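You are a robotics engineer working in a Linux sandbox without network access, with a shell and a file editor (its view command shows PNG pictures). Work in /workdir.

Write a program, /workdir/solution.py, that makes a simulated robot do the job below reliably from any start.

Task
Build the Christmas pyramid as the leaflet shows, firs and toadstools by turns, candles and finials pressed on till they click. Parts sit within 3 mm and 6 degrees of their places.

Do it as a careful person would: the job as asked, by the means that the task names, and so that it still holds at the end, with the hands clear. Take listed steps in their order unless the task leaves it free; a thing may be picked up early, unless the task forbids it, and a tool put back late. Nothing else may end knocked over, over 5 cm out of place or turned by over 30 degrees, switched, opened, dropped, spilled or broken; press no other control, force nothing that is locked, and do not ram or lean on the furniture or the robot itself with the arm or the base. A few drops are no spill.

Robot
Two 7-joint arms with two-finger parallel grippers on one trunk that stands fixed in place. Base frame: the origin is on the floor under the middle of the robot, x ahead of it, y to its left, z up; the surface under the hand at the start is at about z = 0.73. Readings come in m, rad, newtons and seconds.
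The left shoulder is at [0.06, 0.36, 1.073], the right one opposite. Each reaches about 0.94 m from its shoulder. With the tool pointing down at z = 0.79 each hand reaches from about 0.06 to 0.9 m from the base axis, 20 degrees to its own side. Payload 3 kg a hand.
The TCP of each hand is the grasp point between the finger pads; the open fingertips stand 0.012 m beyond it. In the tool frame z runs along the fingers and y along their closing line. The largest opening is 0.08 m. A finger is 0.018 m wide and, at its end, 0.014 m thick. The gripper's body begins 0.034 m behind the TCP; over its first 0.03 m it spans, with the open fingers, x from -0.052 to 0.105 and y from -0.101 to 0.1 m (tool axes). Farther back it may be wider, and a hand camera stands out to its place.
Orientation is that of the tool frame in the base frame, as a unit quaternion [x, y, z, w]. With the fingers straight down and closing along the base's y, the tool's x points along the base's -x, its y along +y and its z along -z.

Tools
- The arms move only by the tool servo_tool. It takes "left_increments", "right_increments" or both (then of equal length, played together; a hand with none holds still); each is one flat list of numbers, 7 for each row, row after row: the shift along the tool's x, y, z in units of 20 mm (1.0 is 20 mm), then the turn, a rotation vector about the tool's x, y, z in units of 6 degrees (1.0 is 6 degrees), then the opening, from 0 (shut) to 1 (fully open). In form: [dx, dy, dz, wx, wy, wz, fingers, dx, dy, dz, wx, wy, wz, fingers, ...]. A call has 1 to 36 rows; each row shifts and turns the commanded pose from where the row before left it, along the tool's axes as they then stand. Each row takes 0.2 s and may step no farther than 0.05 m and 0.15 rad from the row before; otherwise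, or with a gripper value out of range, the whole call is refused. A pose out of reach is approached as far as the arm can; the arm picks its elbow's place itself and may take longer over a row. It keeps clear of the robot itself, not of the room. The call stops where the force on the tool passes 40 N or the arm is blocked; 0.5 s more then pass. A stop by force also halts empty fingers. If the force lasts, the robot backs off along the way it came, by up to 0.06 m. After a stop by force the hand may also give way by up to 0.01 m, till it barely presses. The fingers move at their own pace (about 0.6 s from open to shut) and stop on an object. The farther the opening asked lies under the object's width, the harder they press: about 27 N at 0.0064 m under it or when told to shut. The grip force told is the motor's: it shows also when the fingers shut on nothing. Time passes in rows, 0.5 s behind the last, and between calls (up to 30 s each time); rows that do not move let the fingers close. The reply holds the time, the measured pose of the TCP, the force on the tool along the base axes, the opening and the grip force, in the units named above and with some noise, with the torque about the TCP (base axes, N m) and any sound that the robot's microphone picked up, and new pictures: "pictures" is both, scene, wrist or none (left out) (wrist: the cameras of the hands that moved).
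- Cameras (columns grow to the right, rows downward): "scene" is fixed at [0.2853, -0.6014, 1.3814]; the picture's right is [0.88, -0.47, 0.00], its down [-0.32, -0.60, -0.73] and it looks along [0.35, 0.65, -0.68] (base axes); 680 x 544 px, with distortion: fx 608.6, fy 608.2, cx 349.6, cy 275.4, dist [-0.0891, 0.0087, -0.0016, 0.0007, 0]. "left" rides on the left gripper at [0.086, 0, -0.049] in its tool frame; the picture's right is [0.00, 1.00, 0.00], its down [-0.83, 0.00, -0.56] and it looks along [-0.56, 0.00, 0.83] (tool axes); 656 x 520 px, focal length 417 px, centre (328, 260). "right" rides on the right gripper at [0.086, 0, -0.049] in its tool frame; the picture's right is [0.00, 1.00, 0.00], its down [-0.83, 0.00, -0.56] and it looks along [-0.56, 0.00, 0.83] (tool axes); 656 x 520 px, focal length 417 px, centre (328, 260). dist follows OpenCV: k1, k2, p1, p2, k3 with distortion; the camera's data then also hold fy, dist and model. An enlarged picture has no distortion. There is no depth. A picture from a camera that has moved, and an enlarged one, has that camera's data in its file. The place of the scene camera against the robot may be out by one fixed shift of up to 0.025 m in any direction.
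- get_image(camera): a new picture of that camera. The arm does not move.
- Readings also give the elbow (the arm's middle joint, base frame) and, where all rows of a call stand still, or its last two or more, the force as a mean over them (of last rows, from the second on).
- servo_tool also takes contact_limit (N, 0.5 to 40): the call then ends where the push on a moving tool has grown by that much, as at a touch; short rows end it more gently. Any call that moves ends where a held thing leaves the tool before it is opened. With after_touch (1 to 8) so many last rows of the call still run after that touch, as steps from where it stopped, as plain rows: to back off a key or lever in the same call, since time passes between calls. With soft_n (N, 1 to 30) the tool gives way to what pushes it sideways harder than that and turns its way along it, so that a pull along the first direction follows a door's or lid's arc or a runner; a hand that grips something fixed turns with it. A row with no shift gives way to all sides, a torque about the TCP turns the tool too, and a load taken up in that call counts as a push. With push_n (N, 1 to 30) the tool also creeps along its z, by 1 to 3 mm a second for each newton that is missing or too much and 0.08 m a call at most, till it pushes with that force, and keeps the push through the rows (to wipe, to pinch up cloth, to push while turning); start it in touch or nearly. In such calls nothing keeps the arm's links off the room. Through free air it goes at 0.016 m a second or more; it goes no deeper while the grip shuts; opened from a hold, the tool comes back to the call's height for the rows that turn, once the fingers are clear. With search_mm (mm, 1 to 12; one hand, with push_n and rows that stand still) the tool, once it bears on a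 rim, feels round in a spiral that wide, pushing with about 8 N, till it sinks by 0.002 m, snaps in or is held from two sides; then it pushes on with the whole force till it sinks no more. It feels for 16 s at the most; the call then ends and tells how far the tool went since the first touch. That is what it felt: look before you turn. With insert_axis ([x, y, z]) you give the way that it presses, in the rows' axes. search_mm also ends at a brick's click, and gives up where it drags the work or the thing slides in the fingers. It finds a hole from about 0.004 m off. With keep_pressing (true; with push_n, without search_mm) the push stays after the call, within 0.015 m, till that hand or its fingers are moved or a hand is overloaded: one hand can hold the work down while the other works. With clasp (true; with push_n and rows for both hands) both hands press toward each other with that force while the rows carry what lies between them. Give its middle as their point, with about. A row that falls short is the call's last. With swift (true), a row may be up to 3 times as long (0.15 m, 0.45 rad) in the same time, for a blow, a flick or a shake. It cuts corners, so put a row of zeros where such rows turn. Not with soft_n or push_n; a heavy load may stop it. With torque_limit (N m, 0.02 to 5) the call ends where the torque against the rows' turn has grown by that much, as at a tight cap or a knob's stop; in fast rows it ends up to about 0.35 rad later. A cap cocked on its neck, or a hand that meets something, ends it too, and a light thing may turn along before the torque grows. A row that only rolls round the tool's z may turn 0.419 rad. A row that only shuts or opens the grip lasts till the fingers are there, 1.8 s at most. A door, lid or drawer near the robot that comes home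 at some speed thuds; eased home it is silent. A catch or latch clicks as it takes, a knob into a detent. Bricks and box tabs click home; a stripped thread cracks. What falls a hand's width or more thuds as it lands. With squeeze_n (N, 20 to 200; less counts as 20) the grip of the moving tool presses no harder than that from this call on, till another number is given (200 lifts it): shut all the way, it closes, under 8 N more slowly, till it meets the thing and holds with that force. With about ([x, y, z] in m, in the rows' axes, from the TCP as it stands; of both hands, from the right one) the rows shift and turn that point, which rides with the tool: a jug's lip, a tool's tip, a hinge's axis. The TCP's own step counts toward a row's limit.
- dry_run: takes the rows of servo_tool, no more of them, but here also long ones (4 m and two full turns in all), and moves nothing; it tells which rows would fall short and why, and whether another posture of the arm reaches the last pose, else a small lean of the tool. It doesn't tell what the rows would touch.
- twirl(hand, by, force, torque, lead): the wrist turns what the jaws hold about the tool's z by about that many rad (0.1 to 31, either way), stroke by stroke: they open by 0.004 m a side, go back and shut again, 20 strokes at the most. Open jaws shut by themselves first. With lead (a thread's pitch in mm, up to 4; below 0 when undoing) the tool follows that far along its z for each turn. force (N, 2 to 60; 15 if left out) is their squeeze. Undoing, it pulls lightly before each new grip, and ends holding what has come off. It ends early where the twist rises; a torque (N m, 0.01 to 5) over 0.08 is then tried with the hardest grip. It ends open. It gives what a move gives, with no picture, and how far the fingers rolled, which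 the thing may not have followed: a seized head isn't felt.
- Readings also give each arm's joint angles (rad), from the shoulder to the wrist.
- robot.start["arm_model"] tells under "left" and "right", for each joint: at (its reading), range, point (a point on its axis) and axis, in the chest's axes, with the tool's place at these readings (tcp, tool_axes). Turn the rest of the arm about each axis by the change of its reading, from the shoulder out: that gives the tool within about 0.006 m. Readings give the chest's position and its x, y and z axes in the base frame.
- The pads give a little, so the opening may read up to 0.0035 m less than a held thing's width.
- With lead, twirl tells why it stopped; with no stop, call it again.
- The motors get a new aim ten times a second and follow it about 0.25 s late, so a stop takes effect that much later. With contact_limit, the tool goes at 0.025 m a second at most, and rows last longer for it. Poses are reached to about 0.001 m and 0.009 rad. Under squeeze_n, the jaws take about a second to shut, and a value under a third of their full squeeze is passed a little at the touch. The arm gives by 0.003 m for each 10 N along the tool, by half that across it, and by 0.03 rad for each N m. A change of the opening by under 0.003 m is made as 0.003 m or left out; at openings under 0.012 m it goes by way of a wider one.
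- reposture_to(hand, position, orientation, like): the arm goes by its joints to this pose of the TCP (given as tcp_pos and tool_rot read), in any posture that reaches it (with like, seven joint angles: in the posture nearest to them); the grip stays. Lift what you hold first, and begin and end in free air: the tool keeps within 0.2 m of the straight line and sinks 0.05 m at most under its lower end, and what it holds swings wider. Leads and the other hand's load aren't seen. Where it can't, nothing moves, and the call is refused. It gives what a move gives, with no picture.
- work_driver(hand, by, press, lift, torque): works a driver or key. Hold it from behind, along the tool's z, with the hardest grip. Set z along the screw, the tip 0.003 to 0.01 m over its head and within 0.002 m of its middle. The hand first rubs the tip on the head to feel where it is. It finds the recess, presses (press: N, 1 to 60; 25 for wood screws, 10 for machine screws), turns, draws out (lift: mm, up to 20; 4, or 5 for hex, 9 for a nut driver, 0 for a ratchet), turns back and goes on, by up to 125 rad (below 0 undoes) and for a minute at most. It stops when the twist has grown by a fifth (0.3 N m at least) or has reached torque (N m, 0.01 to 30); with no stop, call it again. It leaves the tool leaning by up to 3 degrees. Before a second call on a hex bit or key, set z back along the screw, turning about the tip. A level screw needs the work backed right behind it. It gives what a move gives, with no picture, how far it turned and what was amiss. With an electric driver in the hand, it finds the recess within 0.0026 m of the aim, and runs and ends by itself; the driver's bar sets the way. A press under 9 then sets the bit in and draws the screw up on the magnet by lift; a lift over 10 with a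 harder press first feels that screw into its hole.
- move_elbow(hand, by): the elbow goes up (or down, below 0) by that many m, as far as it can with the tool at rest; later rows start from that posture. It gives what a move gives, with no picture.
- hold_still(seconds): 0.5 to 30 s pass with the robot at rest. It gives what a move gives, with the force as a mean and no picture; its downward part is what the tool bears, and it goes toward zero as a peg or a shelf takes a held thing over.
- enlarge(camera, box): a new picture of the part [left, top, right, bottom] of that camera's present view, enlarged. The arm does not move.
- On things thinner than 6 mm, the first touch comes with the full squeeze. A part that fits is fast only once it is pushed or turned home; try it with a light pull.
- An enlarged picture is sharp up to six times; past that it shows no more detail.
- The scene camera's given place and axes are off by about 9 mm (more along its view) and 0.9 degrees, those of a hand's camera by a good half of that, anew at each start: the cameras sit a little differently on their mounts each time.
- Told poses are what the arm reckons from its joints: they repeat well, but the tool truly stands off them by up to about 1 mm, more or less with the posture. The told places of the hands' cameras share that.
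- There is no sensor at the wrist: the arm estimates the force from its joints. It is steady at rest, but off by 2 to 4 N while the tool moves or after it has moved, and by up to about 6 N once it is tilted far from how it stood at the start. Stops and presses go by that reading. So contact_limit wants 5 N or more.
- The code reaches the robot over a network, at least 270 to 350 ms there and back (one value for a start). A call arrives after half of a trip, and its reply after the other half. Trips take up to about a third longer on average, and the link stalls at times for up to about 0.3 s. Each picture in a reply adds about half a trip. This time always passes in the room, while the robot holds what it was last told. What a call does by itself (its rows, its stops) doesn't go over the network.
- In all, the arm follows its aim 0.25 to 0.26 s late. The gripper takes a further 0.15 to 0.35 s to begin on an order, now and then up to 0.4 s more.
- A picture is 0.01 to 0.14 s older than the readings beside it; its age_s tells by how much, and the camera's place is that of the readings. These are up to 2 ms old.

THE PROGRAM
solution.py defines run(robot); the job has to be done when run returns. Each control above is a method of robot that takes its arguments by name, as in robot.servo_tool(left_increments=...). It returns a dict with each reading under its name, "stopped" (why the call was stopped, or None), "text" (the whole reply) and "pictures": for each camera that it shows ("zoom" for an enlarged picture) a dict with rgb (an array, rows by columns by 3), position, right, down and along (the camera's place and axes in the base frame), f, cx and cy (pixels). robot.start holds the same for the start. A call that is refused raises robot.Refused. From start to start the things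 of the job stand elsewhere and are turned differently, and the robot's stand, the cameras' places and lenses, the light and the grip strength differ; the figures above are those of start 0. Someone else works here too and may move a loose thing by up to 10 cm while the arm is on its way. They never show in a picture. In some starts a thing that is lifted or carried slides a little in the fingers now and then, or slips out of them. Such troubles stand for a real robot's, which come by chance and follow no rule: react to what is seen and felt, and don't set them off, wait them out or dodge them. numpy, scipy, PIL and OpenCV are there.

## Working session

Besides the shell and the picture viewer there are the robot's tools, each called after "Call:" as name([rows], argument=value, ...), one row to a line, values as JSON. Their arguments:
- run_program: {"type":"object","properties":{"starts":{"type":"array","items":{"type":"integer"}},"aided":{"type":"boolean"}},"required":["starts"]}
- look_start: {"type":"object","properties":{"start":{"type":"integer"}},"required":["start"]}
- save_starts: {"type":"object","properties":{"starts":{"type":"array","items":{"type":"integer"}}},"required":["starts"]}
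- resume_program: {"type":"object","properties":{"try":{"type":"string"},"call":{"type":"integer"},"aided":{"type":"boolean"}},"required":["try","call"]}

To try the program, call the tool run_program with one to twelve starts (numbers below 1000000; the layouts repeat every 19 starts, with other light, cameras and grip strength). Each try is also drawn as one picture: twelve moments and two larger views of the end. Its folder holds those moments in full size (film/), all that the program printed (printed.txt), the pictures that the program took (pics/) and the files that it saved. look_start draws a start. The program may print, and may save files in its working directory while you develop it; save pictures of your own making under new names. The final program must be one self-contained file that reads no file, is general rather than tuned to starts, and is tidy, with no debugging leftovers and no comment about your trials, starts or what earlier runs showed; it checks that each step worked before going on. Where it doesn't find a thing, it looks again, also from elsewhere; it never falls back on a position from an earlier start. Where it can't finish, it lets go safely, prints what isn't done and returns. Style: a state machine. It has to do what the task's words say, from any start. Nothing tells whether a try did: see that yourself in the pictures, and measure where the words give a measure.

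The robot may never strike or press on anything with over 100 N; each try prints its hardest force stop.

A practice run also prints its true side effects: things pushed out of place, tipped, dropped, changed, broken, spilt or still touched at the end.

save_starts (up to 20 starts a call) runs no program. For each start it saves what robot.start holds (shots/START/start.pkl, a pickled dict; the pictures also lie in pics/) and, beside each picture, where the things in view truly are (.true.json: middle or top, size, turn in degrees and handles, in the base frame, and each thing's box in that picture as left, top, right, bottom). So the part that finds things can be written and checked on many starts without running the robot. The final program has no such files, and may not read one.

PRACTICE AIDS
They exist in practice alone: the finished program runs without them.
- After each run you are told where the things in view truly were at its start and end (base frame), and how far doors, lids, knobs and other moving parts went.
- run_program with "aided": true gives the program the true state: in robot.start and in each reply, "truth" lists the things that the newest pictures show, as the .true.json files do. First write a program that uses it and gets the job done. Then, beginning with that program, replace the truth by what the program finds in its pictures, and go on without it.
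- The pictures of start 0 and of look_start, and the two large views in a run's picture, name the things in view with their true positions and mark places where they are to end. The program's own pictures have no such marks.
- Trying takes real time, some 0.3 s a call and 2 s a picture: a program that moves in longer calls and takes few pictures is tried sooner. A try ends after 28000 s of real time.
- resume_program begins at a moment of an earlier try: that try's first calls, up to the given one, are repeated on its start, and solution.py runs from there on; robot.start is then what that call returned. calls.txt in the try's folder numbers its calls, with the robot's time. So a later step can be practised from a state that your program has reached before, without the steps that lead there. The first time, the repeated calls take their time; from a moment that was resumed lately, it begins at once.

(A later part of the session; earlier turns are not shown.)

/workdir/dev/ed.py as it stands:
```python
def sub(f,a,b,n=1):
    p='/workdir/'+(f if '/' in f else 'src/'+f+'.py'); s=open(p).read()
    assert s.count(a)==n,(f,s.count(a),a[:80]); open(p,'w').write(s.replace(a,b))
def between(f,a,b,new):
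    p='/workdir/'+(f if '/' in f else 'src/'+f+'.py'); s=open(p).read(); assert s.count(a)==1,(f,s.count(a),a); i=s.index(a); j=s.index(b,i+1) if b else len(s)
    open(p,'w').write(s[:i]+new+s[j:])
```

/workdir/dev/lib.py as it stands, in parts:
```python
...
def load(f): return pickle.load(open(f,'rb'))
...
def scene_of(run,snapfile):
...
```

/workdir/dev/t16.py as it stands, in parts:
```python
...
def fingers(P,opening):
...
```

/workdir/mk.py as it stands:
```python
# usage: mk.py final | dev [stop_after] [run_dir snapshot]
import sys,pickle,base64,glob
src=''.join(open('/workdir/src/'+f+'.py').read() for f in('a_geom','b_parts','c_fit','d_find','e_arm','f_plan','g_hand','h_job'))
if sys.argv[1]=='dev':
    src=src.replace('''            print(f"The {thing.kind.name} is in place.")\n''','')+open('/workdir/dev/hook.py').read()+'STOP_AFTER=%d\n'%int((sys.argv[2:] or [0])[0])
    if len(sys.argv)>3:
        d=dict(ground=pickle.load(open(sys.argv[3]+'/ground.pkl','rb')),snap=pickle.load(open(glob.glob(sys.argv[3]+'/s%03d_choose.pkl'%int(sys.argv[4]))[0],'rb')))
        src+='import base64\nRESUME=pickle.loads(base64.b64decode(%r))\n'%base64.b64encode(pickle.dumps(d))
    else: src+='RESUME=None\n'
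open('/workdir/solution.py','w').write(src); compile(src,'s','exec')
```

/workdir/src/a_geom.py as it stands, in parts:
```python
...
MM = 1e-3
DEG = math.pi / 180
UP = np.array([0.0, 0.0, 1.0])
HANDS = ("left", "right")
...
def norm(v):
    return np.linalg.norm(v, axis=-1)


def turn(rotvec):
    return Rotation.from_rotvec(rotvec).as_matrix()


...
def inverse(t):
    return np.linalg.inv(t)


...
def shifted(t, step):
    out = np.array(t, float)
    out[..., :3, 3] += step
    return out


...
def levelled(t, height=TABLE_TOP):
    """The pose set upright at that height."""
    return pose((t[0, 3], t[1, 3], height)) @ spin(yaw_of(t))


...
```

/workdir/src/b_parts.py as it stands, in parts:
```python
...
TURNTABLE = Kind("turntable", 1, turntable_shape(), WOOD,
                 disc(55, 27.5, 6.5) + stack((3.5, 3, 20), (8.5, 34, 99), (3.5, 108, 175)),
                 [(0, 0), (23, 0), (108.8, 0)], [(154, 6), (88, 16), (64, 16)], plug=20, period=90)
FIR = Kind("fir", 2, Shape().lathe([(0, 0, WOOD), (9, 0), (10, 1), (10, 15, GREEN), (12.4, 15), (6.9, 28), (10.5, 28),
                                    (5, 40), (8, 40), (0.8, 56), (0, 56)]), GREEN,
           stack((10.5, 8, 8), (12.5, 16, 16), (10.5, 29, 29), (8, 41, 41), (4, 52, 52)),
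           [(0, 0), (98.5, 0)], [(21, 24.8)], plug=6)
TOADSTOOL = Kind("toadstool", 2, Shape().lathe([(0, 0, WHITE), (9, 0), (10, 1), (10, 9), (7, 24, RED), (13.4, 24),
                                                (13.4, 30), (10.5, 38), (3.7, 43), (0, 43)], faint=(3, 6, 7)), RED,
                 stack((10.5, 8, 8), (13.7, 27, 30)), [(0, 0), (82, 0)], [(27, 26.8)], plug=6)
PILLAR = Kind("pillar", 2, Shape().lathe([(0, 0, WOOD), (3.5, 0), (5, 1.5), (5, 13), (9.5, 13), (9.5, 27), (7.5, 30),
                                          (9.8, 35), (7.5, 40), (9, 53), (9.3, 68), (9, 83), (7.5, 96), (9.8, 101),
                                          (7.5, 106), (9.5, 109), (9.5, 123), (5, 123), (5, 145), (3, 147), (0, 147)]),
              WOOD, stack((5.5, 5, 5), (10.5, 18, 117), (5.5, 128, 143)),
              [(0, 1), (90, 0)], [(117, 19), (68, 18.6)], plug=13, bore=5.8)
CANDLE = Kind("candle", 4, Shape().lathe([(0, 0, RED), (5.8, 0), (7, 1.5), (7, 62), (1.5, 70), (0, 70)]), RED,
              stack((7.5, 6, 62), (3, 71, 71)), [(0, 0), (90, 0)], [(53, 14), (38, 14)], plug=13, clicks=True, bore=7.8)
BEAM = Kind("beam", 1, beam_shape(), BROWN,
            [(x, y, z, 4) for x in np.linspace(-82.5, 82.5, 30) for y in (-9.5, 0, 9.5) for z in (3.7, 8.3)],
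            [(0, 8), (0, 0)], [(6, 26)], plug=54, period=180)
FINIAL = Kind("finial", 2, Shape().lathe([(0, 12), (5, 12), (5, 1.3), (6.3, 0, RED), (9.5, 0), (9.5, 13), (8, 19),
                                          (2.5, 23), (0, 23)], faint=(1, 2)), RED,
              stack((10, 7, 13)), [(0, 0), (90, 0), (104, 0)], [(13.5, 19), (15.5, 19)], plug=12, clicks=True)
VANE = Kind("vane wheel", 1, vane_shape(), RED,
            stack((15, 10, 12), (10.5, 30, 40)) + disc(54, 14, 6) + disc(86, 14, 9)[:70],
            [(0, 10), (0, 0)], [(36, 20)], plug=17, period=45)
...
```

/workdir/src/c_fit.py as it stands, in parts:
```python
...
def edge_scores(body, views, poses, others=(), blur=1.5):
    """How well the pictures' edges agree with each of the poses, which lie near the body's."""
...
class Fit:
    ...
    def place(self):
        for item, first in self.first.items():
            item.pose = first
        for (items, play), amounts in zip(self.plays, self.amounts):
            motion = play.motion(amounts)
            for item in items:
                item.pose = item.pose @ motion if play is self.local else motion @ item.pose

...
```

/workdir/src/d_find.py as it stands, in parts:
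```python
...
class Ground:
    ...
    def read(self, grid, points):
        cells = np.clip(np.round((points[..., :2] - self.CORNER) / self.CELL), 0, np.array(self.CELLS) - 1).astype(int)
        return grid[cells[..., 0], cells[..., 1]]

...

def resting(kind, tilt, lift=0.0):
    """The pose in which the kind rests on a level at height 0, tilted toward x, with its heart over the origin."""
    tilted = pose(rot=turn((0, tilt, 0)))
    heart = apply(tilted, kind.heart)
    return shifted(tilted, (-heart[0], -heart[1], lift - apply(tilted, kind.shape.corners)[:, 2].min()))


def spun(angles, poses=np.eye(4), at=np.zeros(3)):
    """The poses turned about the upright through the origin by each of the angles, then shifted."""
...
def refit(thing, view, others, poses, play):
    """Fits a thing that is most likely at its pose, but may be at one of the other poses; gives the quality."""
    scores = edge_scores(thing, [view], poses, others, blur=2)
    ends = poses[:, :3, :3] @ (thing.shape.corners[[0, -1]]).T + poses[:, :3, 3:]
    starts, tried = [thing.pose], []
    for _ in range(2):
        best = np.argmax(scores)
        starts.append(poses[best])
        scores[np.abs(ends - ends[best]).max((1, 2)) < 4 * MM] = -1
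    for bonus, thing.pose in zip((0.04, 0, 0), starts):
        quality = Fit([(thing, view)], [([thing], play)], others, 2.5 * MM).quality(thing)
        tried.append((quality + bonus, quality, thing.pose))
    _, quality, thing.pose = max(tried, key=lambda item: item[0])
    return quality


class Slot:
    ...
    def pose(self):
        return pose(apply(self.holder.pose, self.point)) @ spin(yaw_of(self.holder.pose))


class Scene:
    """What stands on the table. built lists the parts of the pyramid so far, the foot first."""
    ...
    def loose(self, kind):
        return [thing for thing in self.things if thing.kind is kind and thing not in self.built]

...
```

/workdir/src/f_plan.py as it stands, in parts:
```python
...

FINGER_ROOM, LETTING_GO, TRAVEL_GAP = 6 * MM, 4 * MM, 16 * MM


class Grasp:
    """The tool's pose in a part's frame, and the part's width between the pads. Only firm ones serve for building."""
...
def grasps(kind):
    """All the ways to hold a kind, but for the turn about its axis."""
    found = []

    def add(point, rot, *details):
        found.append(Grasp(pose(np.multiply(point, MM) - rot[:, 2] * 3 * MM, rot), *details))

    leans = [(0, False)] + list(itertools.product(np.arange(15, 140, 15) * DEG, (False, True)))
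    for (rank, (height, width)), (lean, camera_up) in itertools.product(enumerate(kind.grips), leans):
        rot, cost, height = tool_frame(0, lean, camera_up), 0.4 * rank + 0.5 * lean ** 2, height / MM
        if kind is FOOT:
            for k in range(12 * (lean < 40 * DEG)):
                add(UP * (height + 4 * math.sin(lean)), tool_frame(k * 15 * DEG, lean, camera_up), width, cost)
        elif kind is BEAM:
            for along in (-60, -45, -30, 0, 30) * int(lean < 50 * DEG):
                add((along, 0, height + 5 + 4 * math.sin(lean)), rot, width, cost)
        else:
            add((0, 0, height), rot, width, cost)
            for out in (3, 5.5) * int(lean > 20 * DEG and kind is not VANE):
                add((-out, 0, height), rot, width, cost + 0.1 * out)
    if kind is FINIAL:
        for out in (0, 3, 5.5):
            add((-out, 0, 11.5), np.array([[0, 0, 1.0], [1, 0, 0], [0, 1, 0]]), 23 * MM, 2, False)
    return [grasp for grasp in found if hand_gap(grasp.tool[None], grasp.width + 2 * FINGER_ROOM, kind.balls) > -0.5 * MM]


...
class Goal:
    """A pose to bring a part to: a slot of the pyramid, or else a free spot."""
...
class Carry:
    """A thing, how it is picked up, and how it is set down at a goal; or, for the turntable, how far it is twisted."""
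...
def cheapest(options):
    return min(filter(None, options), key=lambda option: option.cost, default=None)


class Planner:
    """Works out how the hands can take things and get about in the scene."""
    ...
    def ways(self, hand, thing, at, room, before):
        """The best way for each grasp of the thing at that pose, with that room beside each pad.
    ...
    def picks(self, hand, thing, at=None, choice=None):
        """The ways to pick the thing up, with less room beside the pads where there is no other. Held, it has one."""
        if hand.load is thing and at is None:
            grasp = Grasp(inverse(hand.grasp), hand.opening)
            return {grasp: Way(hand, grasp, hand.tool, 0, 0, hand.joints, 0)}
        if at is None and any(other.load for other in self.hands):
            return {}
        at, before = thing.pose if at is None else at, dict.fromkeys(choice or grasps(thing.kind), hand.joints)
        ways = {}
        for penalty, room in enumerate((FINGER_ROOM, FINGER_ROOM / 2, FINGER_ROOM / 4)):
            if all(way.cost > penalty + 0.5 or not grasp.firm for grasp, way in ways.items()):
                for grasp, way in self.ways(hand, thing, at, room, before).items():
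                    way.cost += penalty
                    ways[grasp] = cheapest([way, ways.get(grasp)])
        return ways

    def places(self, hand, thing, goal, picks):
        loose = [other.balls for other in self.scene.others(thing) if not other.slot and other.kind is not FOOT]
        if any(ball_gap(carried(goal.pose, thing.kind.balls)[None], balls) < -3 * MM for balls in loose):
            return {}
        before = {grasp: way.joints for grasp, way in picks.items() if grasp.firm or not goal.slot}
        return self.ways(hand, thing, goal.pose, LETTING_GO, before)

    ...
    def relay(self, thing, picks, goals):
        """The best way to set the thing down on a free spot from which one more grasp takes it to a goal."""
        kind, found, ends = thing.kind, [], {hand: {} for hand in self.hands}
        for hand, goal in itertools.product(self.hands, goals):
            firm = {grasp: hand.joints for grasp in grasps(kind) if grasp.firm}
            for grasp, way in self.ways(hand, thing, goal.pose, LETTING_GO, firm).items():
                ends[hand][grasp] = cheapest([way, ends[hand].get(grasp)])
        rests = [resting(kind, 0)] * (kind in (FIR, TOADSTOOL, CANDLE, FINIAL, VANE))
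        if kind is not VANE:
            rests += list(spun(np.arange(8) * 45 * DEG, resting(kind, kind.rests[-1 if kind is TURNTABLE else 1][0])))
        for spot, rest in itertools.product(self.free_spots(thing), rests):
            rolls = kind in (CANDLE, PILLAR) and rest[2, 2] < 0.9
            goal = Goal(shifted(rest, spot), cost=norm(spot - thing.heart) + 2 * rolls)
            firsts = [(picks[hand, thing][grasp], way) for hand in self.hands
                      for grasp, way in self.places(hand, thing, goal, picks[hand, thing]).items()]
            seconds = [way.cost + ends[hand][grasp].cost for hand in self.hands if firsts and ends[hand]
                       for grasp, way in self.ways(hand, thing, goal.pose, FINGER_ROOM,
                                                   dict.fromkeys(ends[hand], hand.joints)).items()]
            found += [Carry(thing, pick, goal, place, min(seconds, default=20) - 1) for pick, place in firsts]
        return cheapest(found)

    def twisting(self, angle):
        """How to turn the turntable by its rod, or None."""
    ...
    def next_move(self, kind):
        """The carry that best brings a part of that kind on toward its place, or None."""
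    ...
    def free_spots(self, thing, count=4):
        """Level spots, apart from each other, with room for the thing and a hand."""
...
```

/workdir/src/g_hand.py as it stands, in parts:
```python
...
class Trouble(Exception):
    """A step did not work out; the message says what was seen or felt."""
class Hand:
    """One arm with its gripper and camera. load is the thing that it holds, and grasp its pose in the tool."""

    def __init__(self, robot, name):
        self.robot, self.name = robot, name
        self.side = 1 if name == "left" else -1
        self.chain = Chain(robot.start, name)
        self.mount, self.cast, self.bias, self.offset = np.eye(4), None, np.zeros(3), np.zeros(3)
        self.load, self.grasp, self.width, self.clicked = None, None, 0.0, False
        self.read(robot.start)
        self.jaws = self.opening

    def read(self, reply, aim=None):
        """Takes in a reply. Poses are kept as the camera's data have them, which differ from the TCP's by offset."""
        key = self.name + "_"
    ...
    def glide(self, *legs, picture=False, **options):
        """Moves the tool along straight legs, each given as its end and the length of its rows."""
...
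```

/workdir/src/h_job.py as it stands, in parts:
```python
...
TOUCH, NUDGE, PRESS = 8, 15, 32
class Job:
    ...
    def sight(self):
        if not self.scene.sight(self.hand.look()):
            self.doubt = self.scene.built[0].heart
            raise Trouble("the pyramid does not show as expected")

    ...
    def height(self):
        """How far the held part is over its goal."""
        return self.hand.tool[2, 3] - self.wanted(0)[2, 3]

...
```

```bash
cd /workdir && cat src/h_job.py
```

```text
# ------------------------------------------------------------------ the job

STEPS = (FOOT, TURNTABLE, *[FIR, TOADSTOOL] * 2, *[PILLAR] * 2, *[CANDLE] * 4, BEAM, *[FINIAL] * 2, VANE)
# The views of a hand's tour: shifts from the middle of the work, bearing (both toward the hand's side), tilt, distance.
TOUR = ((0, 0, -45, 0, 0.34), (0, 0.04, 20, -15, 0.34), (-0.03, 0.24, 35, -5, 0.38), (-0.04, 0.38, 5, -20, 0.40),
        (-0.03, 0.28, -30, -10, 0.38))
TALLEST, MOST_TROUBLES = 0.19, 14
TOUCH, NUDGE, PRESS = 8, 15, 32


class Job:
    """The state machine. Each state does one step, checks it, and returns the next state."""

    def __init__(self, robot):
        self.robot, self.hands = robot, [Hand(robot, name) for name in HANDS]
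        self.scene = self.planner = self.middle = self.carry = None
        self.hand, self.way, self.doubt = self.hands[0], None, None
        self.troubles = self.searches = self.tries = 0

    def run(self):
        state = self.orient
        while state:
            try:
                state = state()
            except (Trouble, self.robot.Refused) as trouble:
                print(f"{state.__name__}: {trouble}")
                self.troubles += 1
                ending = state in (self.give_up, self.finish)
                state = None if ending else self.recover if self.troubles < MOST_TROUBLES else self.give_up
        built = self.scene.built if self.scene else ()
        undone = collections.Counter(STEPS) - collections.Counter(thing.kind for thing in built if thing.fast)
        print("Not done: " + ", ".join(f"{n} {kind.name}" for kind, n in undone.items()) if undone else "The pyramid is built.")

    # -------------------------------------------------------------- getting about

    def travel(self, hand, joints):
        barred = []
        while len(barred) < 6:
            route = self.planner.route(hand, joints, barred)
            if route is None:
                break
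            try:
                for posture in route:
                    hand.swing(posture)
                    self.watch(hand)
                return
            except self.robot.Refused:
                barred.append(posture)
        raise Trouble(f"the {hand.name} arm finds no free route")

    @staticmethod
    def watch(hand):
        """Checks that a move through free air ran its course, and that the load is still held."""
        if hand.load and not hand.holding:
            raise Trouble(f"the {hand.load.kind.name} has left the fingers")
        if hand.stopped:
            raise Trouble(f"the {hand.name} arm was stopped: {hand.stopped}")

    def park(self, hand):
        at = pose((0.36, 0.5 * hand.side, 1.1), tool_frame(0, 0))
        if norm(hand.tool[:3, 3] - at[:3, 3]) > 0.03:
            self.travel(hand, hand.chain.solve(at)[0][0])

    def use(self, hand):
        """Makes that hand the working one and takes the other out of its way."""
        self.hand = hand
        self.park(self.hands[hand is self.hands[0]])

    def tour(self, hand, middle, stops, turned=0):
        self.use(hand)
        if hand.jaws < 0.07 and not hand.load:
            hand.set_jaws(0.08)
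        views = []
        for dx, dy, bearing, tilt, distance in stops:
            joints = self.planner.viewpoint(hand, middle + (dx, dy * hand.side, 0), (bearing + turned) * hand.side * DEG,
                                            tilt * DEG, distance)
            if joints is not None:
                self.travel(hand, joints)
                views.append(hand.glance())
        return views

    # -------------------------------------------------------------- states: finding the parts

    def orient(self):
        """Finds the table, and roughly the middle of the work, in the pictures of the start."""
        views = [hand.view or hand.glance() for hand in self.hands]
        for view in views:
            seat_by_fingers([view])
        self.scene = Scene(Ground(views))
        self.scene.ground.ceiling[:] = TABLE_TOP + TALLEST
        self.planner = Planner(self.scene, self.hands)
        search = Search(FOOT, views, [])
        spots = self.scene.ground.spots(search.pitch)
        guesses = search.guesses(spots, FOOT.rests)
        self.middle = search.sharpen(guesses[0])[:3, 3] if len(guesses) else spots.mean(0)
        return self.survey

    def calibrate(self, hand):
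        """Finds the foot with this hand's camera, and on it how the camera sits; gives the views taken."""
        for aside in (0, 0.06, -0.2, 0.25):
            views = self.tour(hand, self.middle + (0, aside, 0), TOUR[:2])
            if len(views) == 2:
                seat_by_fingers(views)
                search = Search(FOOT, views, [])
                foot = search.best(self.scene.ground.spots(search.pitch, self.middle + (0, aside, 0), 0.2), FOOT.rests, 0.4)
                mount, quality = seat_by_foot(views, foot) if foot else (None, 0)
                if quality > 0.65:
                    hand.mount, hand.cast, self.middle = mount, np.mean([view.cast for view in views], 0), foot.pose[:3, 3]
                    return views
        raise Trouble(f"the {hand.name} camera does not find the foot")

    def survey(self):
        """Looks over the table with both hands, makes the two arms agree on where the foot is, and finds the parts."""
        tours = [(hand, self.calibrate(hand), self.middle, self.tour(hand, self.middle, TOUR[2:])) for hand in self.hands[::-1]]
        views = []
        for hand, first, middle, rest in tours:
            step = (tours[0][2] + tours[1][2]) / 2 - middle
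            hand.bias, hand.view = hand.bias + step * (norm(step) < 4 * MM), None
            views += [hand.develop(view.picture, view.opening) for view in first + rest]
        self.scene.ground = Ground(views)
        self.scene.take_stock(views)
        self.scene.ground.add_rails(views, self.scene.things)
        return self.choose

    def review(self):
        """Looks from three sides at a spot where things were not as expected."""
        hand, point, self.doubt = self.hand, np.append(self.doubt[:2], TABLE_TOP + 0.02), None
        views = self.tour(hand, point, [(0, 0, bearing, -10, 0.32) for bearing in (-50, 0, 40)])
        self.scene.take_stock(views, hand.load)
        return self.choose

    def search(self):
        """Looks for missing parts all over the table, each time from other sides."""
        self.searches += 1
        if self.searches > 3:
            print("Not found: " + ", ".join(kind.name for kind in self.scene.missing()))
            return self.give_up
        views = [view for hand in sorted(self.hands, key=lambda item: item is not self.hand)
                 for view in self.tour(hand, self.middle, TOUR, (12, -25, 30)[self.searches - 1])]
        self.scene.take_stock(views)
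        if self.scene.missing():
            self.scene.take_stock(views, leaning=True)
        return self.choose

    # -------------------------------------------------------------- states: moving a part

    def choose(self):
        """Plans the next step of the leaflet."""
        scene, held, self.way, self.carry, self.tries = self.scene, self.hand.load, None, None, 0
        done = collections.Counter(thing.kind for thing in scene.built)
        kind = held.kind if held else next((kind for k, kind in enumerate(STEPS) if STEPS[:k + 1].count(kind) > done[kind]), None)
        unpressed = [thing for thing in scene.built if not thing.fast]
        if self.doubt is not None:
            return self.review
        if unpressed and not held:
            self.carry = self.planner.tamping(unpressed[0])
            if self.carry:
                return self.approach
        if not held and scene.missing() and (self.searches < 1 or kind and not scene.loose(kind)):
            return self.search
        if kind is None:
            return self.inspect
        if not held and scene.seated(kind):
            scene.build_in(*scene.seated(kind))
            return self.choose
        self.carry = self.planner.foot_move() if kind is FOOT else self.planner.next_move(kind)
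        if kind is FOOT and not self.carry and not held:
            scene.build_in(scene.loose(FOOT)[0], None)
            return self.choose
        if not self.carry:
            self.doubt = scene.loose(kind)[0].heart
            raise Trouble(f"no way is free to move the {kind.name}")
        return self.convey if held else self.approach

    def approach(self):
        """Goes over the part and checks that it lies as it was seen."""
        thing, way = self.carry.thing, self.carry.pick
        self.use(way.hand)
        self.travel(way.hand, way.joints)
        way.hand.set_jaws(way.opening, picture=True)
        before = thing.pose
        if thing in self.scene.built:
            self.sight()
        elif not self.scene.close_look(thing, way.hand.view):
            self.scene.ghosts.append(thing.heart)
            self.lose(thing, f"the {thing.kind.name} is not where it was")
        motion = matched(before, thing.pose, thing.kind.turned) @ inverse(before)
        distance, angle = apart(way.tool, motion @ way.tool)
        if distance > 5 * MM or angle > 8 * DEG:
            self.doubt, self.carry = thing.heart if distance > 15 * MM else None, None
            raise Trouble(f"the {thing.kind.name} lies {distance / MM:.0f} mm and {angle / DEG:.0f} degrees off")
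        way.tool = pose((motion @ way.tool)[:3, 3], way.tool[:3, :3]) if thing.upright and thing.kind.turned else motion @ way.tool
        if hand_gap(way.tool[None], way.opening, self.scene.balls(thing)) < -1 * MM:
            raise Trouble(f"there is no room for the fingers beside the {thing.kind.name}")
        self.way = way
        return self.grip if way.opening else self.tamp

    def lose(self, thing, reason):
        self.scene.forget(thing)
        self.doubt, self.searches = thing.heart, 0
        raise Trouble(reason)

    def sight(self):
        if not self.scene.sight(self.hand.look()):
            self.doubt = self.scene.built[0].heart
            raise Trouble("the pyramid does not show as expected")

    def grip(self):
        """Goes down and shuts the fingers on the part."""
        hand, thing, way = self.hand, self.carry.thing, self.way
        hand.glide((shifted(way.tool, UP * way.rise * 0.8), 5 * MM), (shifted(way.tool, UP * 6 * MM), 5 * MM),
                   (way.tool, 3 * MM), contact_limit=TOUCH)
        if hand.tool[2, 3] - way.tool[2, 3] > 3 * MM:
            tips = [(x, side * (way.opening / 2 / MM + 14), 12, 0) for x in (-7, 7) for side in (-1, 1)]
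            thing.bumps.append(carried(hand.tool, np.array(tips) * MM))
            raise Trouble(f"the fingers met something {(hand.tool[2, 3] - way.tool[2, 3]) / MM:.0f} mm over the grasp")
        hand.set_jaws(0)
        if not -5 * MM < hand.opening - way.grasp.width < 2.5 * MM:
            raise Trouble(f"the fingers shut to {hand.opening / MM:.0f} mm on the {thing.kind.name}")
        if self.carry.twist:
            return self.twist
        taken = inverse(hand.tool) @ way.tool @ inverse(way.grasp.tool)
        taken = shifted(taken, (0, -(inverse(hand.tool) @ way.tool)[1, 3], 0))
        hand.load, hand.width, hand.clicked, thing.shape, thing.bumps = thing, way.grasp.width, False, thing.kind.shape, []
        hand.grasp = matched(inverse(hand.tool) @ thing.pose, taken, thing.kind.turned)
        return self.lift

    def twist(self):
        """Turns the turntable so that a free seat comes within reach."""
        hand, turntable = self.hand, self.carry.thing
        hand.glide(*[(tool, 0.02) for tool in twist_path(hand.aim, turntable, self.carry.twist)])
        self.watch(hand)
        self.scene.twist(self.carry.twist)
        hand.set_jaws(self.way.opening)
        self.rise(picture=True)
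        self.sight()
        return self.choose

    def rise(self, picture=False):
        """Goes straight up to where the hand hovers over its present work."""
        hand, way = self.hand, self.way
        top = shifted(hand.aim, UP * max(0, way.tool[2, 3] + way.rise - hand.aim[2, 3]))
        hand.glide((blend(hand.aim, top, 0.3), 5 * MM), (top, 12 * MM), picture=picture)
        self.way = None
        self.watch(hand)

    def lift(self):
        self.rise()
        return self.convey

    def convey(self):
        """Carries the part to over its goal."""
        self.travel(self.hand, self.carry.place.joints)
        self.way = self.carry.place
        return self.aim

    def observe(self):
        """Measures in one picture how the part sits in the fingers, and where the pyramid stands."""
        hand, thing = self.hand, self.hand.load
        view = hand.look()
        self.watch(hand)
        slips = np.mgrid[-12:13:2, :1, -12:13:2, -20:21:4].reshape(4, -1).T
        poses = np.tile(np.eye(4), (len(slips), 1, 1))
        poses[:, :3, :3], poses[:, :3, 3] = turn(np.outer(slips[:, 3] * DEG, (0, 1, 0))), slips[:, :3] * MM
        thing.pose = view.tool @ hand.grasp
        quality = refit(thing, view, self.scene.others(thing), view.tool @ poses @ hand.grasp,
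                        Play(view.tool, (1.2, 0.4, 1.2), (0.7, 3, 0.7)))
        if quality < 0.35:
            raise Trouble(f"the {thing.kind.name} does not show in the fingers as expected")
        hand.grasp = inverse(view.tool) @ thing.pose
        if self.carry.goal.slot:
            self.sight()

    def wanted(self, height):
        """The tool's pose that holds the part at that height over its goal."""
        hand, goal = self.hand, self.carry.goal
        at = goal.slot.pose if goal.slot else goal.pose
        if goal.slot and hand.load.kind is BEAM:
            at = self.scene.beam_target(over_rod=height > 45 * MM)
        return matched(hand.tool @ hand.grasp, shifted(at, UP * height), hand.load.kind.turned) @ inverse(hand.grasp)

    def aim(self):
        """Brings the part to just over its place, correcting by what the camera shows."""
        hand, kind, slot = self.hand, self.hand.load.kind, self.carry.goal.slot
        self.observe()
        lowest = self.wanted(0)
        if (self.planner.hand_room(lowest[None], hand.opening + 4 * MM, self.scene.balls(hand.load)) < -3 * MM
                or not hand.chain.solve(lowest, hand.joints)[1]):
            raise Trouble(f"as the {kind.name} sits in the fingers, the hand cannot bring it home")
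        for height in ([kind.plug + 4 * MM] + [28 * MM] * (kind is BEAM)) if slot else ():
            for _ in range(4):
                wanted = self.wanted(height)
                over = shifted(wanted, UP * max(0, hand.aim[2, 3] - wanted[2, 3]) * 0.6)
                hand.glide((over, 5 * MM), (wanted, 5 * MM), picture=True, contact_limit=TOUCH)
                self.watch(hand)
                self.observe()
                now, goal = hand.tool @ hand.grasp, self.wanted(height) @ hand.grasp
                if norm((now - goal)[:3, 3] * (1, 1, 0.4)) < 2 * MM and apart(now, goal)[1] < 2 * DEG:
                    break
            else:
                raise Trouble(f"the {kind.name} does not come to rest over its place")
        return self.insert

    def height(self):
        """How far the held part is over its goal."""
        return self.hand.tool[2, 3] - self.wanted(0)[2, 3]

    def stuck(self):
        return self.carry.goal.slot and self.hand.holding and not self.hand.clicked and self.height() > 3 * MM

    def insert(self):
        """Lowers the part till it sits. Caught on a rim, it is pushed a little harder, or else feels for the hole."""
        hand, kind, slot = self.hand, self.hand.load.kind, self.carry.goal.slot
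        hand.clicked = False
        above = self.wanted(min(self.height(), kind.plug + 3 * MM if slot else 0.03))
        hand.glide((above, 5 * MM), (self.wanted(5 * MM), 3 * MM), (self.wanted(-1.5 * MM if slot else -0.5 * MM), 1.7 * MM),
                   contact_limit=TOUCH)
        if self.stuck():
            hand.glide((self.wanted(-2 * MM), 2 * MM), contact_limit=NUDGE)
        if self.stuck() and self.tries:
            hand.feel(10)
        if not self.stuck() or kind.clicks and self.height() < kind.plug / 2:
            return self.press if slot and kind.clicks else self.release
        self.tries += 1
        if self.tries > 2:
            raise Trouble(f"the {kind.name} stops {self.height() / MM:.0f} mm short of its place")
        hand.glide((self.wanted(kind.plug + 6 * MM), 4 * MM))
        return self.aim

    def press(self):
        """Presses the part home till it clicks."""
        hand = self.hand
        for depth in (9 * MM, 13 * MM):
            if hand.holding and not hand.clicked:
                hand.glide((shifted(hand.tool, -UP * (depth + max(0, self.height()))), 1.5 * MM), contact_limit=PRESS)
        return self.release

    def tamp(self):
        """Presses on the top of a part that gave no click while it was held."""
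        hand, thing, tool = self.hand, self.carry.thing, self.way.tool
        hand.clicked = False
        hand.glide((shifted(tool, UP * 25 * MM), 10 * MM), (shifted(tool, UP * 6 * MM), 4 * MM),
                   (shifted(tool, -UP * 16 * MM), 1.5 * MM), contact_limit=PRESS)
        thing.fast = hand.clicked or bool(hand.stopped) and abs(hand.tool[2, 3] - tool[2, 3]) < 5 * MM
        self.rise(picture=True)
        if not thing.fast:
            self.doubt = thing.heart
            raise Trouble(f"the {thing.kind.name} was not felt under the fingertips")
        return self.choose

    def release(self):
        """Eases off, lets go and draws back."""
        hand, thing = self.hand, self.hand.load
        if hand.force[2] > 6:
            hand.glide((shifted(hand.aim, UP * hand.force[2] * 0.2 * MM), 2 * MM))
        thing.pose, hand.load = self.wanted(0) @ hand.grasp, None
        hand.set_jaws(self.way.opening)
        self.rise(picture=True)
        return self.check

    def check(self):
        """Checks in a picture that the part sits in its place."""
        scene, thing, slot, view = self.scene, self.carry.thing, self.carry.goal.slot, self.hand.look()
        if slot:
            self.sight()
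            thing.pose = matched(thing.pose, slot.pose, thing.kind.turned)
        leans = np.mgrid[-15:16:5, -15:16:5, 0:15:2].reshape(3, -1).T
        poses = np.tile(thing.pose, (len(leans), 1, 1))
        poses[:, :3, :3] = turn(leans * (DEG, DEG, 0)) @ poses[:, :3, :3]
        quality = refit(thing, view, scene.others(thing), shifted(poses, leans * (0, 0, MM)),
                        Play(thing.pose, (0.7, 0.7, 1.5) if slot else (2, 2, 0.7), (1.5, 1.5, 4)))
        distance, angle = apart(thing.pose, matched(thing.pose, slot.pose, thing.kind.turned)) if slot else (0, 0)
        clicked = slot and thing.kind.clicks and self.hand.clicked
        if not clicked:
            if quality < 0.4:
                self.lose(thing, f"the {thing.kind.name} does not show where it was put")
            if distance > (5 if thing.kind.clicks else 2.5) * MM or angle > 5 * DEG:
                self.doubt = thing.heart
                raise Trouble(f"the {thing.kind.name} is not home: {distance / MM:.1f} mm and {angle / DEG:.1f} degrees off")
        if not slot:
            scene.settle(thing)
        if slot or thing.kind is FOOT:
            scene.build_in(thing, slot)
            thing.fast, self.troubles = thing.fast or clicked, 0
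            print(f"The {thing.kind.name} is in place.")
        return self.choose

    # -------------------------------------------------------------- states: trouble and the end

    def recover(self):
        """Draws the hand back after a step that went wrong, so that the job can be planned anew."""
        hand = self.hand
        if not self.scene or not self.scene.things:
            return self.survey if self.planner else self.orient
        if self.carry:
            self.carry.thing.failures[hand, self.carry.pick.grasp] += 0.5
        if hand.load and not hand.holding:
            self.scene.forget(hand.load)
            self.doubt, self.searches, hand.load = hand.tool[:3, 3], 0, None
        if self.way:
            if not hand.load and hand.jaws < self.way.opening:
                hand.set_jaws(self.way.opening)
            self.rise()
        return self.choose

    def inspect(self):
        """Looks the whole pyramid over once more."""
        views = self.tour(self.hand, self.scene.built[0].pose[:3, 3] + UP * 0.08, [(0, 0, bearing, 10, 0.34) for bearing in (-45, 15)])
        self.scene.take_stock(views)
        return self.finish if len(self.scene.built) == len(STEPS) else self.choose

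    def give_up(self):
        """Sets down what is held on a free spot, as gently as can be."""
        hand, thing = self.hand, self.hand.load
        if thing:
            carry = self.planner.relay(thing, {(other, thing): self.planner.picks(other, thing) for other in self.hands}, [])
            if carry and self.planner.route(hand, carry.place.joints) is not None:
                self.travel(hand, carry.place.joints)
            start = hand.aim
            hand.glide((shifted(start, UP * (TABLE_TOP - start[2, 3])), 4 * MM), contact_limit=6)
            hand.load = None
            hand.set_jaws(hand.opening + 2 * LETTING_GO)
            hand.glide((start, 10 * MM))
        return self.finish

    def finish(self):
        """Takes both hands clear of the table."""
        for hand in sorted(self.hands, key=lambda item: item is not self.hand) if self.planner else ():
            self.park(hand)
        return None


def run(robot):
    Job(robot).run()
```

```bash
cd /workdir && cat dev/ed.py dev/lg.sh dev/lib.py; cat dev/t24.py | head -50; ls runs | tail -8; du -sh runs; df -h . | tail -1
```

```text
def sub(f,a,b,n=1):
    p='/workdir/'+(f if '/' in f else 'src/'+f+'.py'); s=open(p).read()
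    assert s.count(a)==n,(f,s.count(a),a[:80]); open(p,'w').write(s.replace(a,b))
def between(f,a,b,new):
    p='/workdir/'+(f if '/' in f else 'src/'+f+'.py'); s=open(p).read(); assert s.count(a)==1,(f,s.count(a),a); i=s.index(a); j=s.index(b,i+1) if b else len(s)
    open(p,'w').write(s[:i]+new+s[j:])
#!/bin/sh
grep -v "swing\|^CONVEY\|^LIFT\|^RECOVER\|^GRIP\|^RELEASE\|^CHOOSE\|^INSERT\|lim None\|^    height" runs/$1/log.txt | cut -c1-190
import pickle,sys,time,glob,zlib,types
for _f in ('a_geom','b_parts','c_fit','d_find','e_arm','f_plan','g_hand','h_job'): exec(open(f'/workdir/src/{_f}.py').read())
np.set_printoptions(precision=1,suppress=True,linewidth=170)
def load(f): return pickle.load(open(f,'rb'))
KN={'pyramid foot':FOOT,'pyramid turntable':TURNTABLE,'little fir':FIR,'toadstool':TOADSTOOL,'cross beam':BEAM,'turned pillar':PILLAR,'vane wheel':VANE,'red finial':FINIAL,'pyramid candle':CANDLE}
def RV(run,n,mount=None,cast=None):
    d=load('/workdir/runs/%s/v%03d.pkl'%(run,n)); pic=dict(d['pic']); pic['rgb']=cv2.imdecode(pic['rgb'],1)
    v=View(pic,d['opening'],d['mount'] if mount is None else mount,d['cast'] if cast is None else cast,d.get('bias',np.zeros(3))); v.truth=d['truth']; v.n=n; v.call=d['call']; v.mount=d['mount']; return v
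def draw(view,bodies,others=(),sc=1,col=(0,255,255)):
    im=cv2.resize(view.rgb[:,:,::-1],None,fx=sc,fy=sc,interpolation=cv2.INTER_CUBIC).copy()
    for b in bodies:
        l,n,_=visible_edges(b,view,list(bodies)+list(others),most=500)
        for u in (view.project(apply(b.pose,l))+.5)*sc-.5:
            x,y=int(round(u[0])),int(round(u[1]))
            if 0<=x<im.shape[1] and 0<=y<im.shape[0]: im[y,x]=col
    return im
def tile(ims,cols,f='/workdir/view/a.png',sc=1):
    ims=[cv2.resize(i,None,fx=sc,fy=sc,interpolation=cv2.INTER_AREA) for i in ims]; ims+=[ims[0]*0]*(-len(ims)%cols)
    cv2.imwrite(f,np.vstack([np.hstack(ims[i:i+cols]) for i in range(0,len(ims),cols)]))
PAL=np.array([(0,0,0),(0,0,255),(0,255,0),(80,200,255),(20,70,140),(255,255,255),(200,90,60),(70,110,70)],np.float32)
def classes(v): return np.uint8(v.colours@PAL)
def scene_of(run,snapfile):
    S=load(glob.glob('/workdir/runs/%s/%s*.pkl'%(run,snapfile))[0]); sc=Scene(Ground.__new__(Ground)); sc.ground.__dict__=pickle.loads(zlib.decompress(load('/workdir/runs/%s/ground.pkl'%run)))
    K={k.name:k for k in Scene.KINDS}; sc.things=[Thing(K[n],p) for n,p,_,_ in S['things']]; sc.built=[sc.things[i] for i in S['built']]
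    for t,(_,_,_,sl) in zip(sc.things,S['things']): t.slot=sl and Slot(sc.things[sl[0]],sl[1]/MM,sl[2])
    for t,p in zip(sc.things,S.get('potted',())): t.shape=t.kind.potted if p else t.shape
    sc.rings=[Thing(RING,p) for p in S.get('rings',())]
    for t in sc.things: t.pose=pose(t.pose[:3,3],turn(rotvec(t.pose[:3,:3])))
    sc.ground.offboard=cv2.distanceTransform(1-sc.ground.boards,cv2.DIST_L2,5)*Ground.CELL
    return sc,S
def raw(run):
    if not run.startswith('00'): return [[load('runs/%s/v%03d.pkl'%(run,n)) for n in r] for r in(range(3,8),range(8,13))]
    return [[load(f'runs/{run}/{h}{k}.pkl') for k in range(5)] for h in HANDS]
def pic(d):
    p=dict(d['pic'])
    if np.ndim(p['rgb'])<3: p['rgb']=cv2.imdecode(p['rgb'],1)
    return p
def survey(run):
    import os
    R=raw(run); T=list({(t['name'],*t['centre']):t for h in R for d in h for t in d['truth'] if t['name'] in KN}.values()); tf=[t for t in T if 'foot' in t['name']][0]; cal=[]; f='/tmp/cal_%s.pkl'%run
    if os.path.exists(f): cal=load(f)
    else:
        for h in R:
            vs=[View(pic(d),d['opening']) for d in h[:2]]; b=Body(FOOT.shape,pose((*tf['centre'][:2],.73))@spin(tf['yaw']*DEG)); seat_by_fingers(vs); M,q=seat_by_foot(vs,b); cal.append((M,b.pose[:3,3],vs[0].cast))
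        pickle.dump(cal,open(f,'wb'))
    mid=np.mean([c[1] for c in cal],0)
    return [View(pic(d),d['opening'],M,c,mid-p) for h,(M,p,c) in zip(R,cal) for d in h],T
def crop(v,p,bodies=(),r=28,sc=5):
    u=v.project(np.array(p))
    if not v.inside(u,r): return None
    im=draw(v,list(bodies),sc=sc); x,y=(u*sc).astype(int); return im[y-r*sc:y+r*sc,x-r*sc:x+r*sc]
def ceil_overlay(im,v,g,sc=1):
    for lvl,col in((.735,(255,200,0)),(.745,(255,0,255))):
        m=np.uint8(g.ceiling>lvl); e=m-cv2.erode(m,np.ones((3,3))); P=g.points[e>0].copy(); P[:,2]=g.ceiling[e>0]
        for u in v.project(P)*sc:
            if np.abs(u).max()<5000: cv2.circle(im,(int(u[0]),int(u[1])),1,col,-1)
    return im
exec(open('/workdir/dev/geo.py').read())
for _f in('e_arm','d_find','f_plan','g_hand','h_job'): exec(open(f'/workdir/src/{_f}.py').read())
import time,types
for run in RUNS[int(sys.argv[1]):int(sys.argv[2])]:
    vs=calibrated(run); t0=time.time(); S=Scene(Ground(vs)); S.take_stock(vs); S.ground.add_holders(vs,S.things); print(run,'%.1f'%(time.time()-t0),[k.name for k in S.missing()])
    T={(t['name'],*t['centre']):t for v in vs for t in v.truth if t['name'] in KN}.values(); out=[]
    for th in S.things:
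        c=apply(th.pose,th.kind.middle); tt=[t for t in T if KN[t['name']] is th.kind]
        if tt: t=min(tt,key=lambda t:norm(c-t['centre'])); out.append('%s %.2f %.1f/%.0f'%(th.kind.name[:3],th.score,norm(c-t['centre'])*1e3,math.acos(th.pose[2,2])/DEG-t['tilt']))
    print('  ',' | '.join(out))
    H=[Hand(types.SimpleNamespace(start=load('/workdir/shots/0/start.pkl')),h) for h in HANDS]; P=Planner(S,H); t0=time.time()
    c=P.foot_move(); c.thing.pose=c.goal.pose; S.built=[c.thing]; out=[]
    for kind in STEPS[1:]:
        for _ in range(4):
            c=P.next_move(kind)
            if not c: out.append(kind.name+' X'); break
            out.append('%s%s%s %.1f'%('@' if c.twist else '' if c.goal.slot else '~',kind.name[:3],c.pick.hand.name[0].upper(),c.cost))
            if c.twist: S.twist(c.twist); continue
            c.thing.pose=matched(c.thing.pose,c.goal.pose,kind.turned)
            if c.goal.slot: c.thing.slot=c.goal.slot; S.built.append(c.thing); break
        if not c: t=S.loose(kind)[0]; t.slot=S.slots(kind)[0]; t.pose=t.slot.pose; S.built.append(t)
    print('  ',' | '.join(out),'%.1f'%(time.time()-t0))
    cv2.imwrite(f'/workdir/view/g_{run}.png',np.uint8((S.ground.ceiling-.73)*8000+S.ground.table*50)[60:260,120:600])
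011_start12
012_start22
012_start31
013_start22
014_start20
014_start26
014_start27
014_start51
1.2G	runs
/dev/vda        252G  2.8G   79G   4% /
```

```bash
cd /workdir && cat > /tmp/e1.py <<'EOF'
exec(open('/workdir/dev/ed.py').read())
sub('h_job','''        """Presses the part home till it clicks."""
        hand = self.hand
        for depth in (9 * MM, 13 * MM):
            if hand.holding and not hand.clicked:
                hand.glide((shifted(hand.tool, -UP * (depth + max(0, self.height()))), 1.5 * MM), contact_limit=PRESS)
        return self.release
''','''        """Presses the part home till it clicks, or else slides in the fingers."""
        hand = self.hand
        for depth in (9 * MM, 13 * MM):
            if hand.holding and not hand.clicked:
                hand.glide((shifted(hand.tool, -UP * (depth + max(0, self.height()))), 1.5 * MM),
                           contact_limit=float(np.clip(PRESS - hand.force[2], TOUCH, PRESS)))
            if self.height() < -2.5 * MM:
                break
        return self.release
''')
sub('d_find','''    scores = edge_scores(thing, [view], poses, others, blur=2)
    ends =''','''    if thing.kind.period:
        poses = np.vstack([poses, thing.pose @ spun(np.arange(-45, 46, 3) * DEG)])
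    scores = edge_scores(thing, [view], poses, others, blur=2)
    ends =''')
sub('d_find','''def resting(kind, tilt, lift=0.0):
    """The pose in which the kind rests on a level at height 0, tilted toward x, with its heart over the origin."""
    tilted = pose(rot=turn((0, tilt, 0)))''','''def resting(kind, tilt, lift=0.0, roll=0.0):
    """The pose in which the kind rests on a level at height 0, tilted toward x, with its heart over the origin."""
    tilted = pose(rot=turn((roll, tilt, 0)))''')
sub('f_plan','''                add((along, 0, height + 5 + 4 * math.sin(lean)), rot, width, cost)
''','''                over = UP * (5 + 4 * math.sin(lean))
                add(over + (along, 0, height), rot, width, cost)
                for rolled in (turn((-BEAM_ROLL, 0, 0)), turn((BEAM_ROLL, 0, 0))):
                    add(rolled @ over + (along, 0, height), rolled @ rot, width + 2.3 * MM, cost + 2, False)
''')
sub('f_plan','''FINGER_ROOM, LETTING_GO, TRAVEL_GAP = 6 * MM, 4 * MM, 16 * MM
''','''FINGER_ROOM, LETTING_GO, TRAVEL_GAP = 6 * MM, 4 * MM, 16 * MM
BEAM_ROLL = 30 * DEG  # a beam that leans on something is taken by two opposite edges
''')
between('f_plan','''        rests = [resting(kind, 0)] * (kind in (FIR, TOADSTOOL, CANDLE, FINIAL, VANE))''','''        return cheapest(found)

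    def twisting''','''        rests, headings = [resting(kind, 0)] * (kind in (FIR, TOADSTOOL, CANDLE, FINIAL, VANE)), np.arange(8) * 45 * DEG
        if kind is not VANE:
            rests += list(spun(headings, resting(kind, kind.rests[-1 if kind is TURNTABLE else 1][0])))
        if kind is BEAM:
            rests += list(spun(headings, resting(kind, 0, roll=BEAM_ROLL)))
        for spot, rest in itertools.product(self.free_spots(thing), rests):
            rolls = kind in (CANDLE, PILLAR, BEAM) and rest[2, 2] < 0.9
            goal = Goal(shifted(rest, spot), cost=norm(spot - thing.heart) + 2 * rolls)
            lying = levelled(goal.pose, spot[2]) if kind is BEAM else goal.pose
            firsts = [(picks[hand, thing][grasp], way) for hand in self.hands
                      for grasp, way in self.places(hand, thing, goal, picks[hand, thing]).items()]
            seconds = [way.cost + ends[hand][grasp].cost for hand in self.hands if firsts and ends[hand]
                       for grasp, way in self.ways(hand, thing, lying, FINGER_ROOM,
                                                   dict.fromkeys(ends[hand], hand.joints)).items()]
            found += [Carry(thing, pick, goal, place, min(seconds, default=20) - 1) for pick, place in firsts]
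''')
sub('f_plan','''            grasp = Grasp(inverse(hand.grasp), hand.opening)
''','''            grasp = Grasp(inverse(hand.grasp), hand.opening, firm=hand.trust > 0)
''')
sub('g_hand','''    """One arm with its gripper and camera. load is the thing that it holds, and grasp its pose in the tool."""
''','''    """One arm with its gripper and camera.

    load is the thing that it holds, and grasp its pose in the tool. trust tells after how many more
    troubles the load is set down to be taken afresh.
    """
''')
sub('g_hand','''        self.load, self.grasp, self.width, self.clicked = None, None, 0.0, False
''','''        self.load, self.grasp, self.width, self.trust, self.clicked = None, None, 0.0, 0, False
''')
sub('h_job','''        hand.load, hand.width, hand.clicked, thing.shape, thing.bumps = thing, way.grasp.width, False, thing.kind.shape, []
''','''        hand.load, hand.width, hand.trust, hand.clicked = thing, way.grasp.width, 3 * way.grasp.firm, False
        thing.shape, thing.bumps = thing.kind.shape, []
''')
sub('h_job','''        if quality < 0.35:
            raise Trouble(f"the {thing.kind.name} does not show in the fingers as expected")
        hand.grasp = inverse(view.tool) @ thing.pose
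        if self.carry.goal.slot:
            self.sight()
''','''        if quality > 0.35:
            hand.grasp = inverse(view.tool) @ thing.pose
        elif self.carry.goal.slot:
            raise Trouble(f"the {thing.kind.name} does not show in the fingers as expected")
        if self.carry.goal.slot:
            self.sight()
''')
sub('h_job','''            self.carry.thing.failures[hand, self.carry.pick.grasp] += 0.5
''','''            self.carry.thing.failures[hand, self.carry.pick.grasp] += 0.5
            hand.trust -= 1
''')
EOF
python3 /tmp/e1.py && cat > dev/t42.py <<'EOF'
exec(open('/workdir/dev/lib.py').read())
run=sys.argv[1]; sc,S=scene_of(run,sys.argv[2])
H=[Hand(types.SimpleNamespace(start=load('/workdir/shots/0/start.pkl')),h) for h in HANDS]; P=Planner(sc,H)
for h,x in zip(H,S['hands']): h.joints=x[0]
kind={k.name[:3]:k for k in Scene.KINDS}[sys.argv[3]]
t0=time.time(); c=P.next_move(kind); print(time.time()-t0)
for t in sc.loose(kind): print(t.pose*[1,1,1,1000], [len(P.picks(h,t)) for h in H])
if c: print(c.cost,c.pick.hand.name,c.goal.slot,c.pick.grasp.tool[:3,3]*1e3,c.pick.grasp.firm,c.pick.opening,'\n',c.pick.tool*[1,1,1,1000],'\n',c.goal.pose*[1,1,1,1000],'\n',c.place.tool*[1,1,1,1000])
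EOF
export OMP_NUM_THREADS=1 OPENBLAS_NUM_THREADS=1; ls runs/014_start51 | grep choose | tail -22 | head -12; grep -n "TROUBLE" runs/014_start51/log.txt | head -3
```

```text
s078_choose.pkl
s090_choose.pkl
s103_choose.pkl
s116_choose.pkl
s128_choose.pkl
s143_choose.pkl
s159_choose.pkl
s175_choose.pkl
s193_choose.pkl
s200_choose.pkl
s206_choose.pkl
s212_choose.pkl
535:  TROUBLE no way is free to move the beam
554:  TROUBLE no way is free to move the beam
572:  TROUBLE no way is free to move the beam
```

```bash
cd /workdir && export OMP_NUM_THREADS=1 OPENBLAS_NUM_THREADS=1; python3 dev/t42.py 014_start51 s193_choose bea
```

```text
0.9167511463165283
[[   0.4    0.7   -0.5  548.2]
 [  -0.9    0.4   -0.2  203.3]
 [  -0.     0.6    0.8  737.3]
 [   0.     0.     0.  1000. ]] [10, 7]
5.944515525665564 left None [-45.8  -4.5  13.7] False 0.0403 
 [[  -0.4    0.9   -0.   564.2]
 [   0.9    0.4    0.3  160.1]
 [   0.3    0.1   -1.   751. ]
 [   0.     0.     0.  1000. ]] 
 [[   1.     0.     0.   645. ]
 [   0.     0.9   -0.5  538. ]
 [   0.     0.5    0.9  736.5]
 [   0.     0.     0.  1000. ]] 
 [[  -1.     0.    -0.3  690.8]
 [   0.     1.     0.   535. ]
 [   0.3   -0.    -1.   750.6]
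 [   0.     0.     0.  1000. ]]
```

```bash
cd /workdir && python3 mk.py dev 0 runs/014_start51 193 && tail -3 runs/014_start51/calls.txt | cut -c1-200; sed -n 190,196p runs/014_start51/calls.txt | cut -c1-150
```

```text
272 615.1 s get_image
273 620.7 s reposture_to
274 622.6 s reposture_to
190 470.2 s servo_tool
191 471.6 s servo_tool
192 473.7 s servo_tool
193 475.7 s servo_tool
194 478.2 s servo_tool
195 480.6 s reposture_to
196 480.8 s get_image
```

Call:
resume_program(try="014_start51", call=193, aided=true)

```text
start 51: the program ran to its end; ended at 717 s after 99 calls; force stops 0; side effects: none; picture: runs/015_start51/film.png
truly, at the start (base frame, m): pyramid foot middle [0.737, 0.055, 0.752], turned -91.0 degrees; pyramid turntable middle [0.796, 0.239, 0.829], turned 76.0 degrees; little fir middle [0.658, 0.482, 0.739], turned 141.0 degrees; toadstool middle [0.653, 0.286, 0.761], turned -92.0 degrees; little fir middle [0.646, 0.358, 0.768], turned -148.0 degrees; toadstool middle [0.703, 0.252, 0.761], turned -69.0 degrees; cross beam middle [0.545, 0.2, 0.742], turned -65.0 degrees; turned pillar middle [0.687, -0.117, 0.814], turned -94.0 degrees; turned pillar middle [0.622, -0.112, 0.814], turned -94.0 degrees; vane wheel middle [0.771, -0.234, 0.774], turned -94.0 degrees; red finial middle [0.634, -0.166, 0.749], turned 12.0 degrees; red finial middle [0.608, -0.321, 0.749], turned -29.0 degrees; pyramid candle middle [0.664, -0.17, 0.775], turned -94.0 degrees; pyramid candle middle [0.66, -0.214, 0.775], turned -94.0 degrees; pyramid candle middle [0.657, -0.258, 0.775], turned -94.0 degrees; pyramid candle middle [0.654, -0.302, 0.775], turned -94.0 degrees
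truly, at the end (base frame, m): pyramid foot middle [0.68, 0.03, 0.752], turned -10.0 degrees; pyramid turntable middle [0.68, 0.029, 0.843], turned 180.0 degrees; little fir middle [0.705, 0.054, 0.81], turned 78.0 degrees; toadstool middle [0.705, 0.005, 0.803], turned 161.0 degrees; little fir middle [0.655, 0.004, 0.81], turned -1.0 degrees; toadstool middle [0.656, 0.054, 0.804], turned 5.0 degrees; cross beam middle [0.68, 0.029, 0.884], turned -10.0 degrees; turned pillar middle [0.609, 0.042, 0.828], turned -95.0 degrees; turned pillar middle [0.751, 0.017, 0.828], turned -80.0 degrees; vane wheel middle [0.68, 0.029, 0.94], turned -66.0 degrees; red finial middle [0.751, 0.017, 0.902], turned -78.0 degrees; pyramid candle middle [0.743, 0.074, 0.791], turned -154.0 degrees; pyramid candle middle [0.636, 0.092, 0.791], turned -64.0 degrees; pyramid candle middle [0.724, -0.033, 0.791], turned -20.0 degrees; pyramid candle middle [0.617, -0.014, 0.791], turned -64.0 degrees
approach: the beam lies 7 mm and 24 degrees off
approach: the beam lies 7 mm and 4 degrees off
approach: the beam lies 15 mm and 31 degrees off
approach: the beam lies 12 mm and 6 degrees off
approach: the finial lies 30 mm and 27 degrees off
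grip: the fingers met something 6 mm over the grasp
grip: the fingers met something 7 mm over the grasp
The pyramid is built.
sim 717 real 255 cpu 35 calls 99 views 33 troubles 0
```

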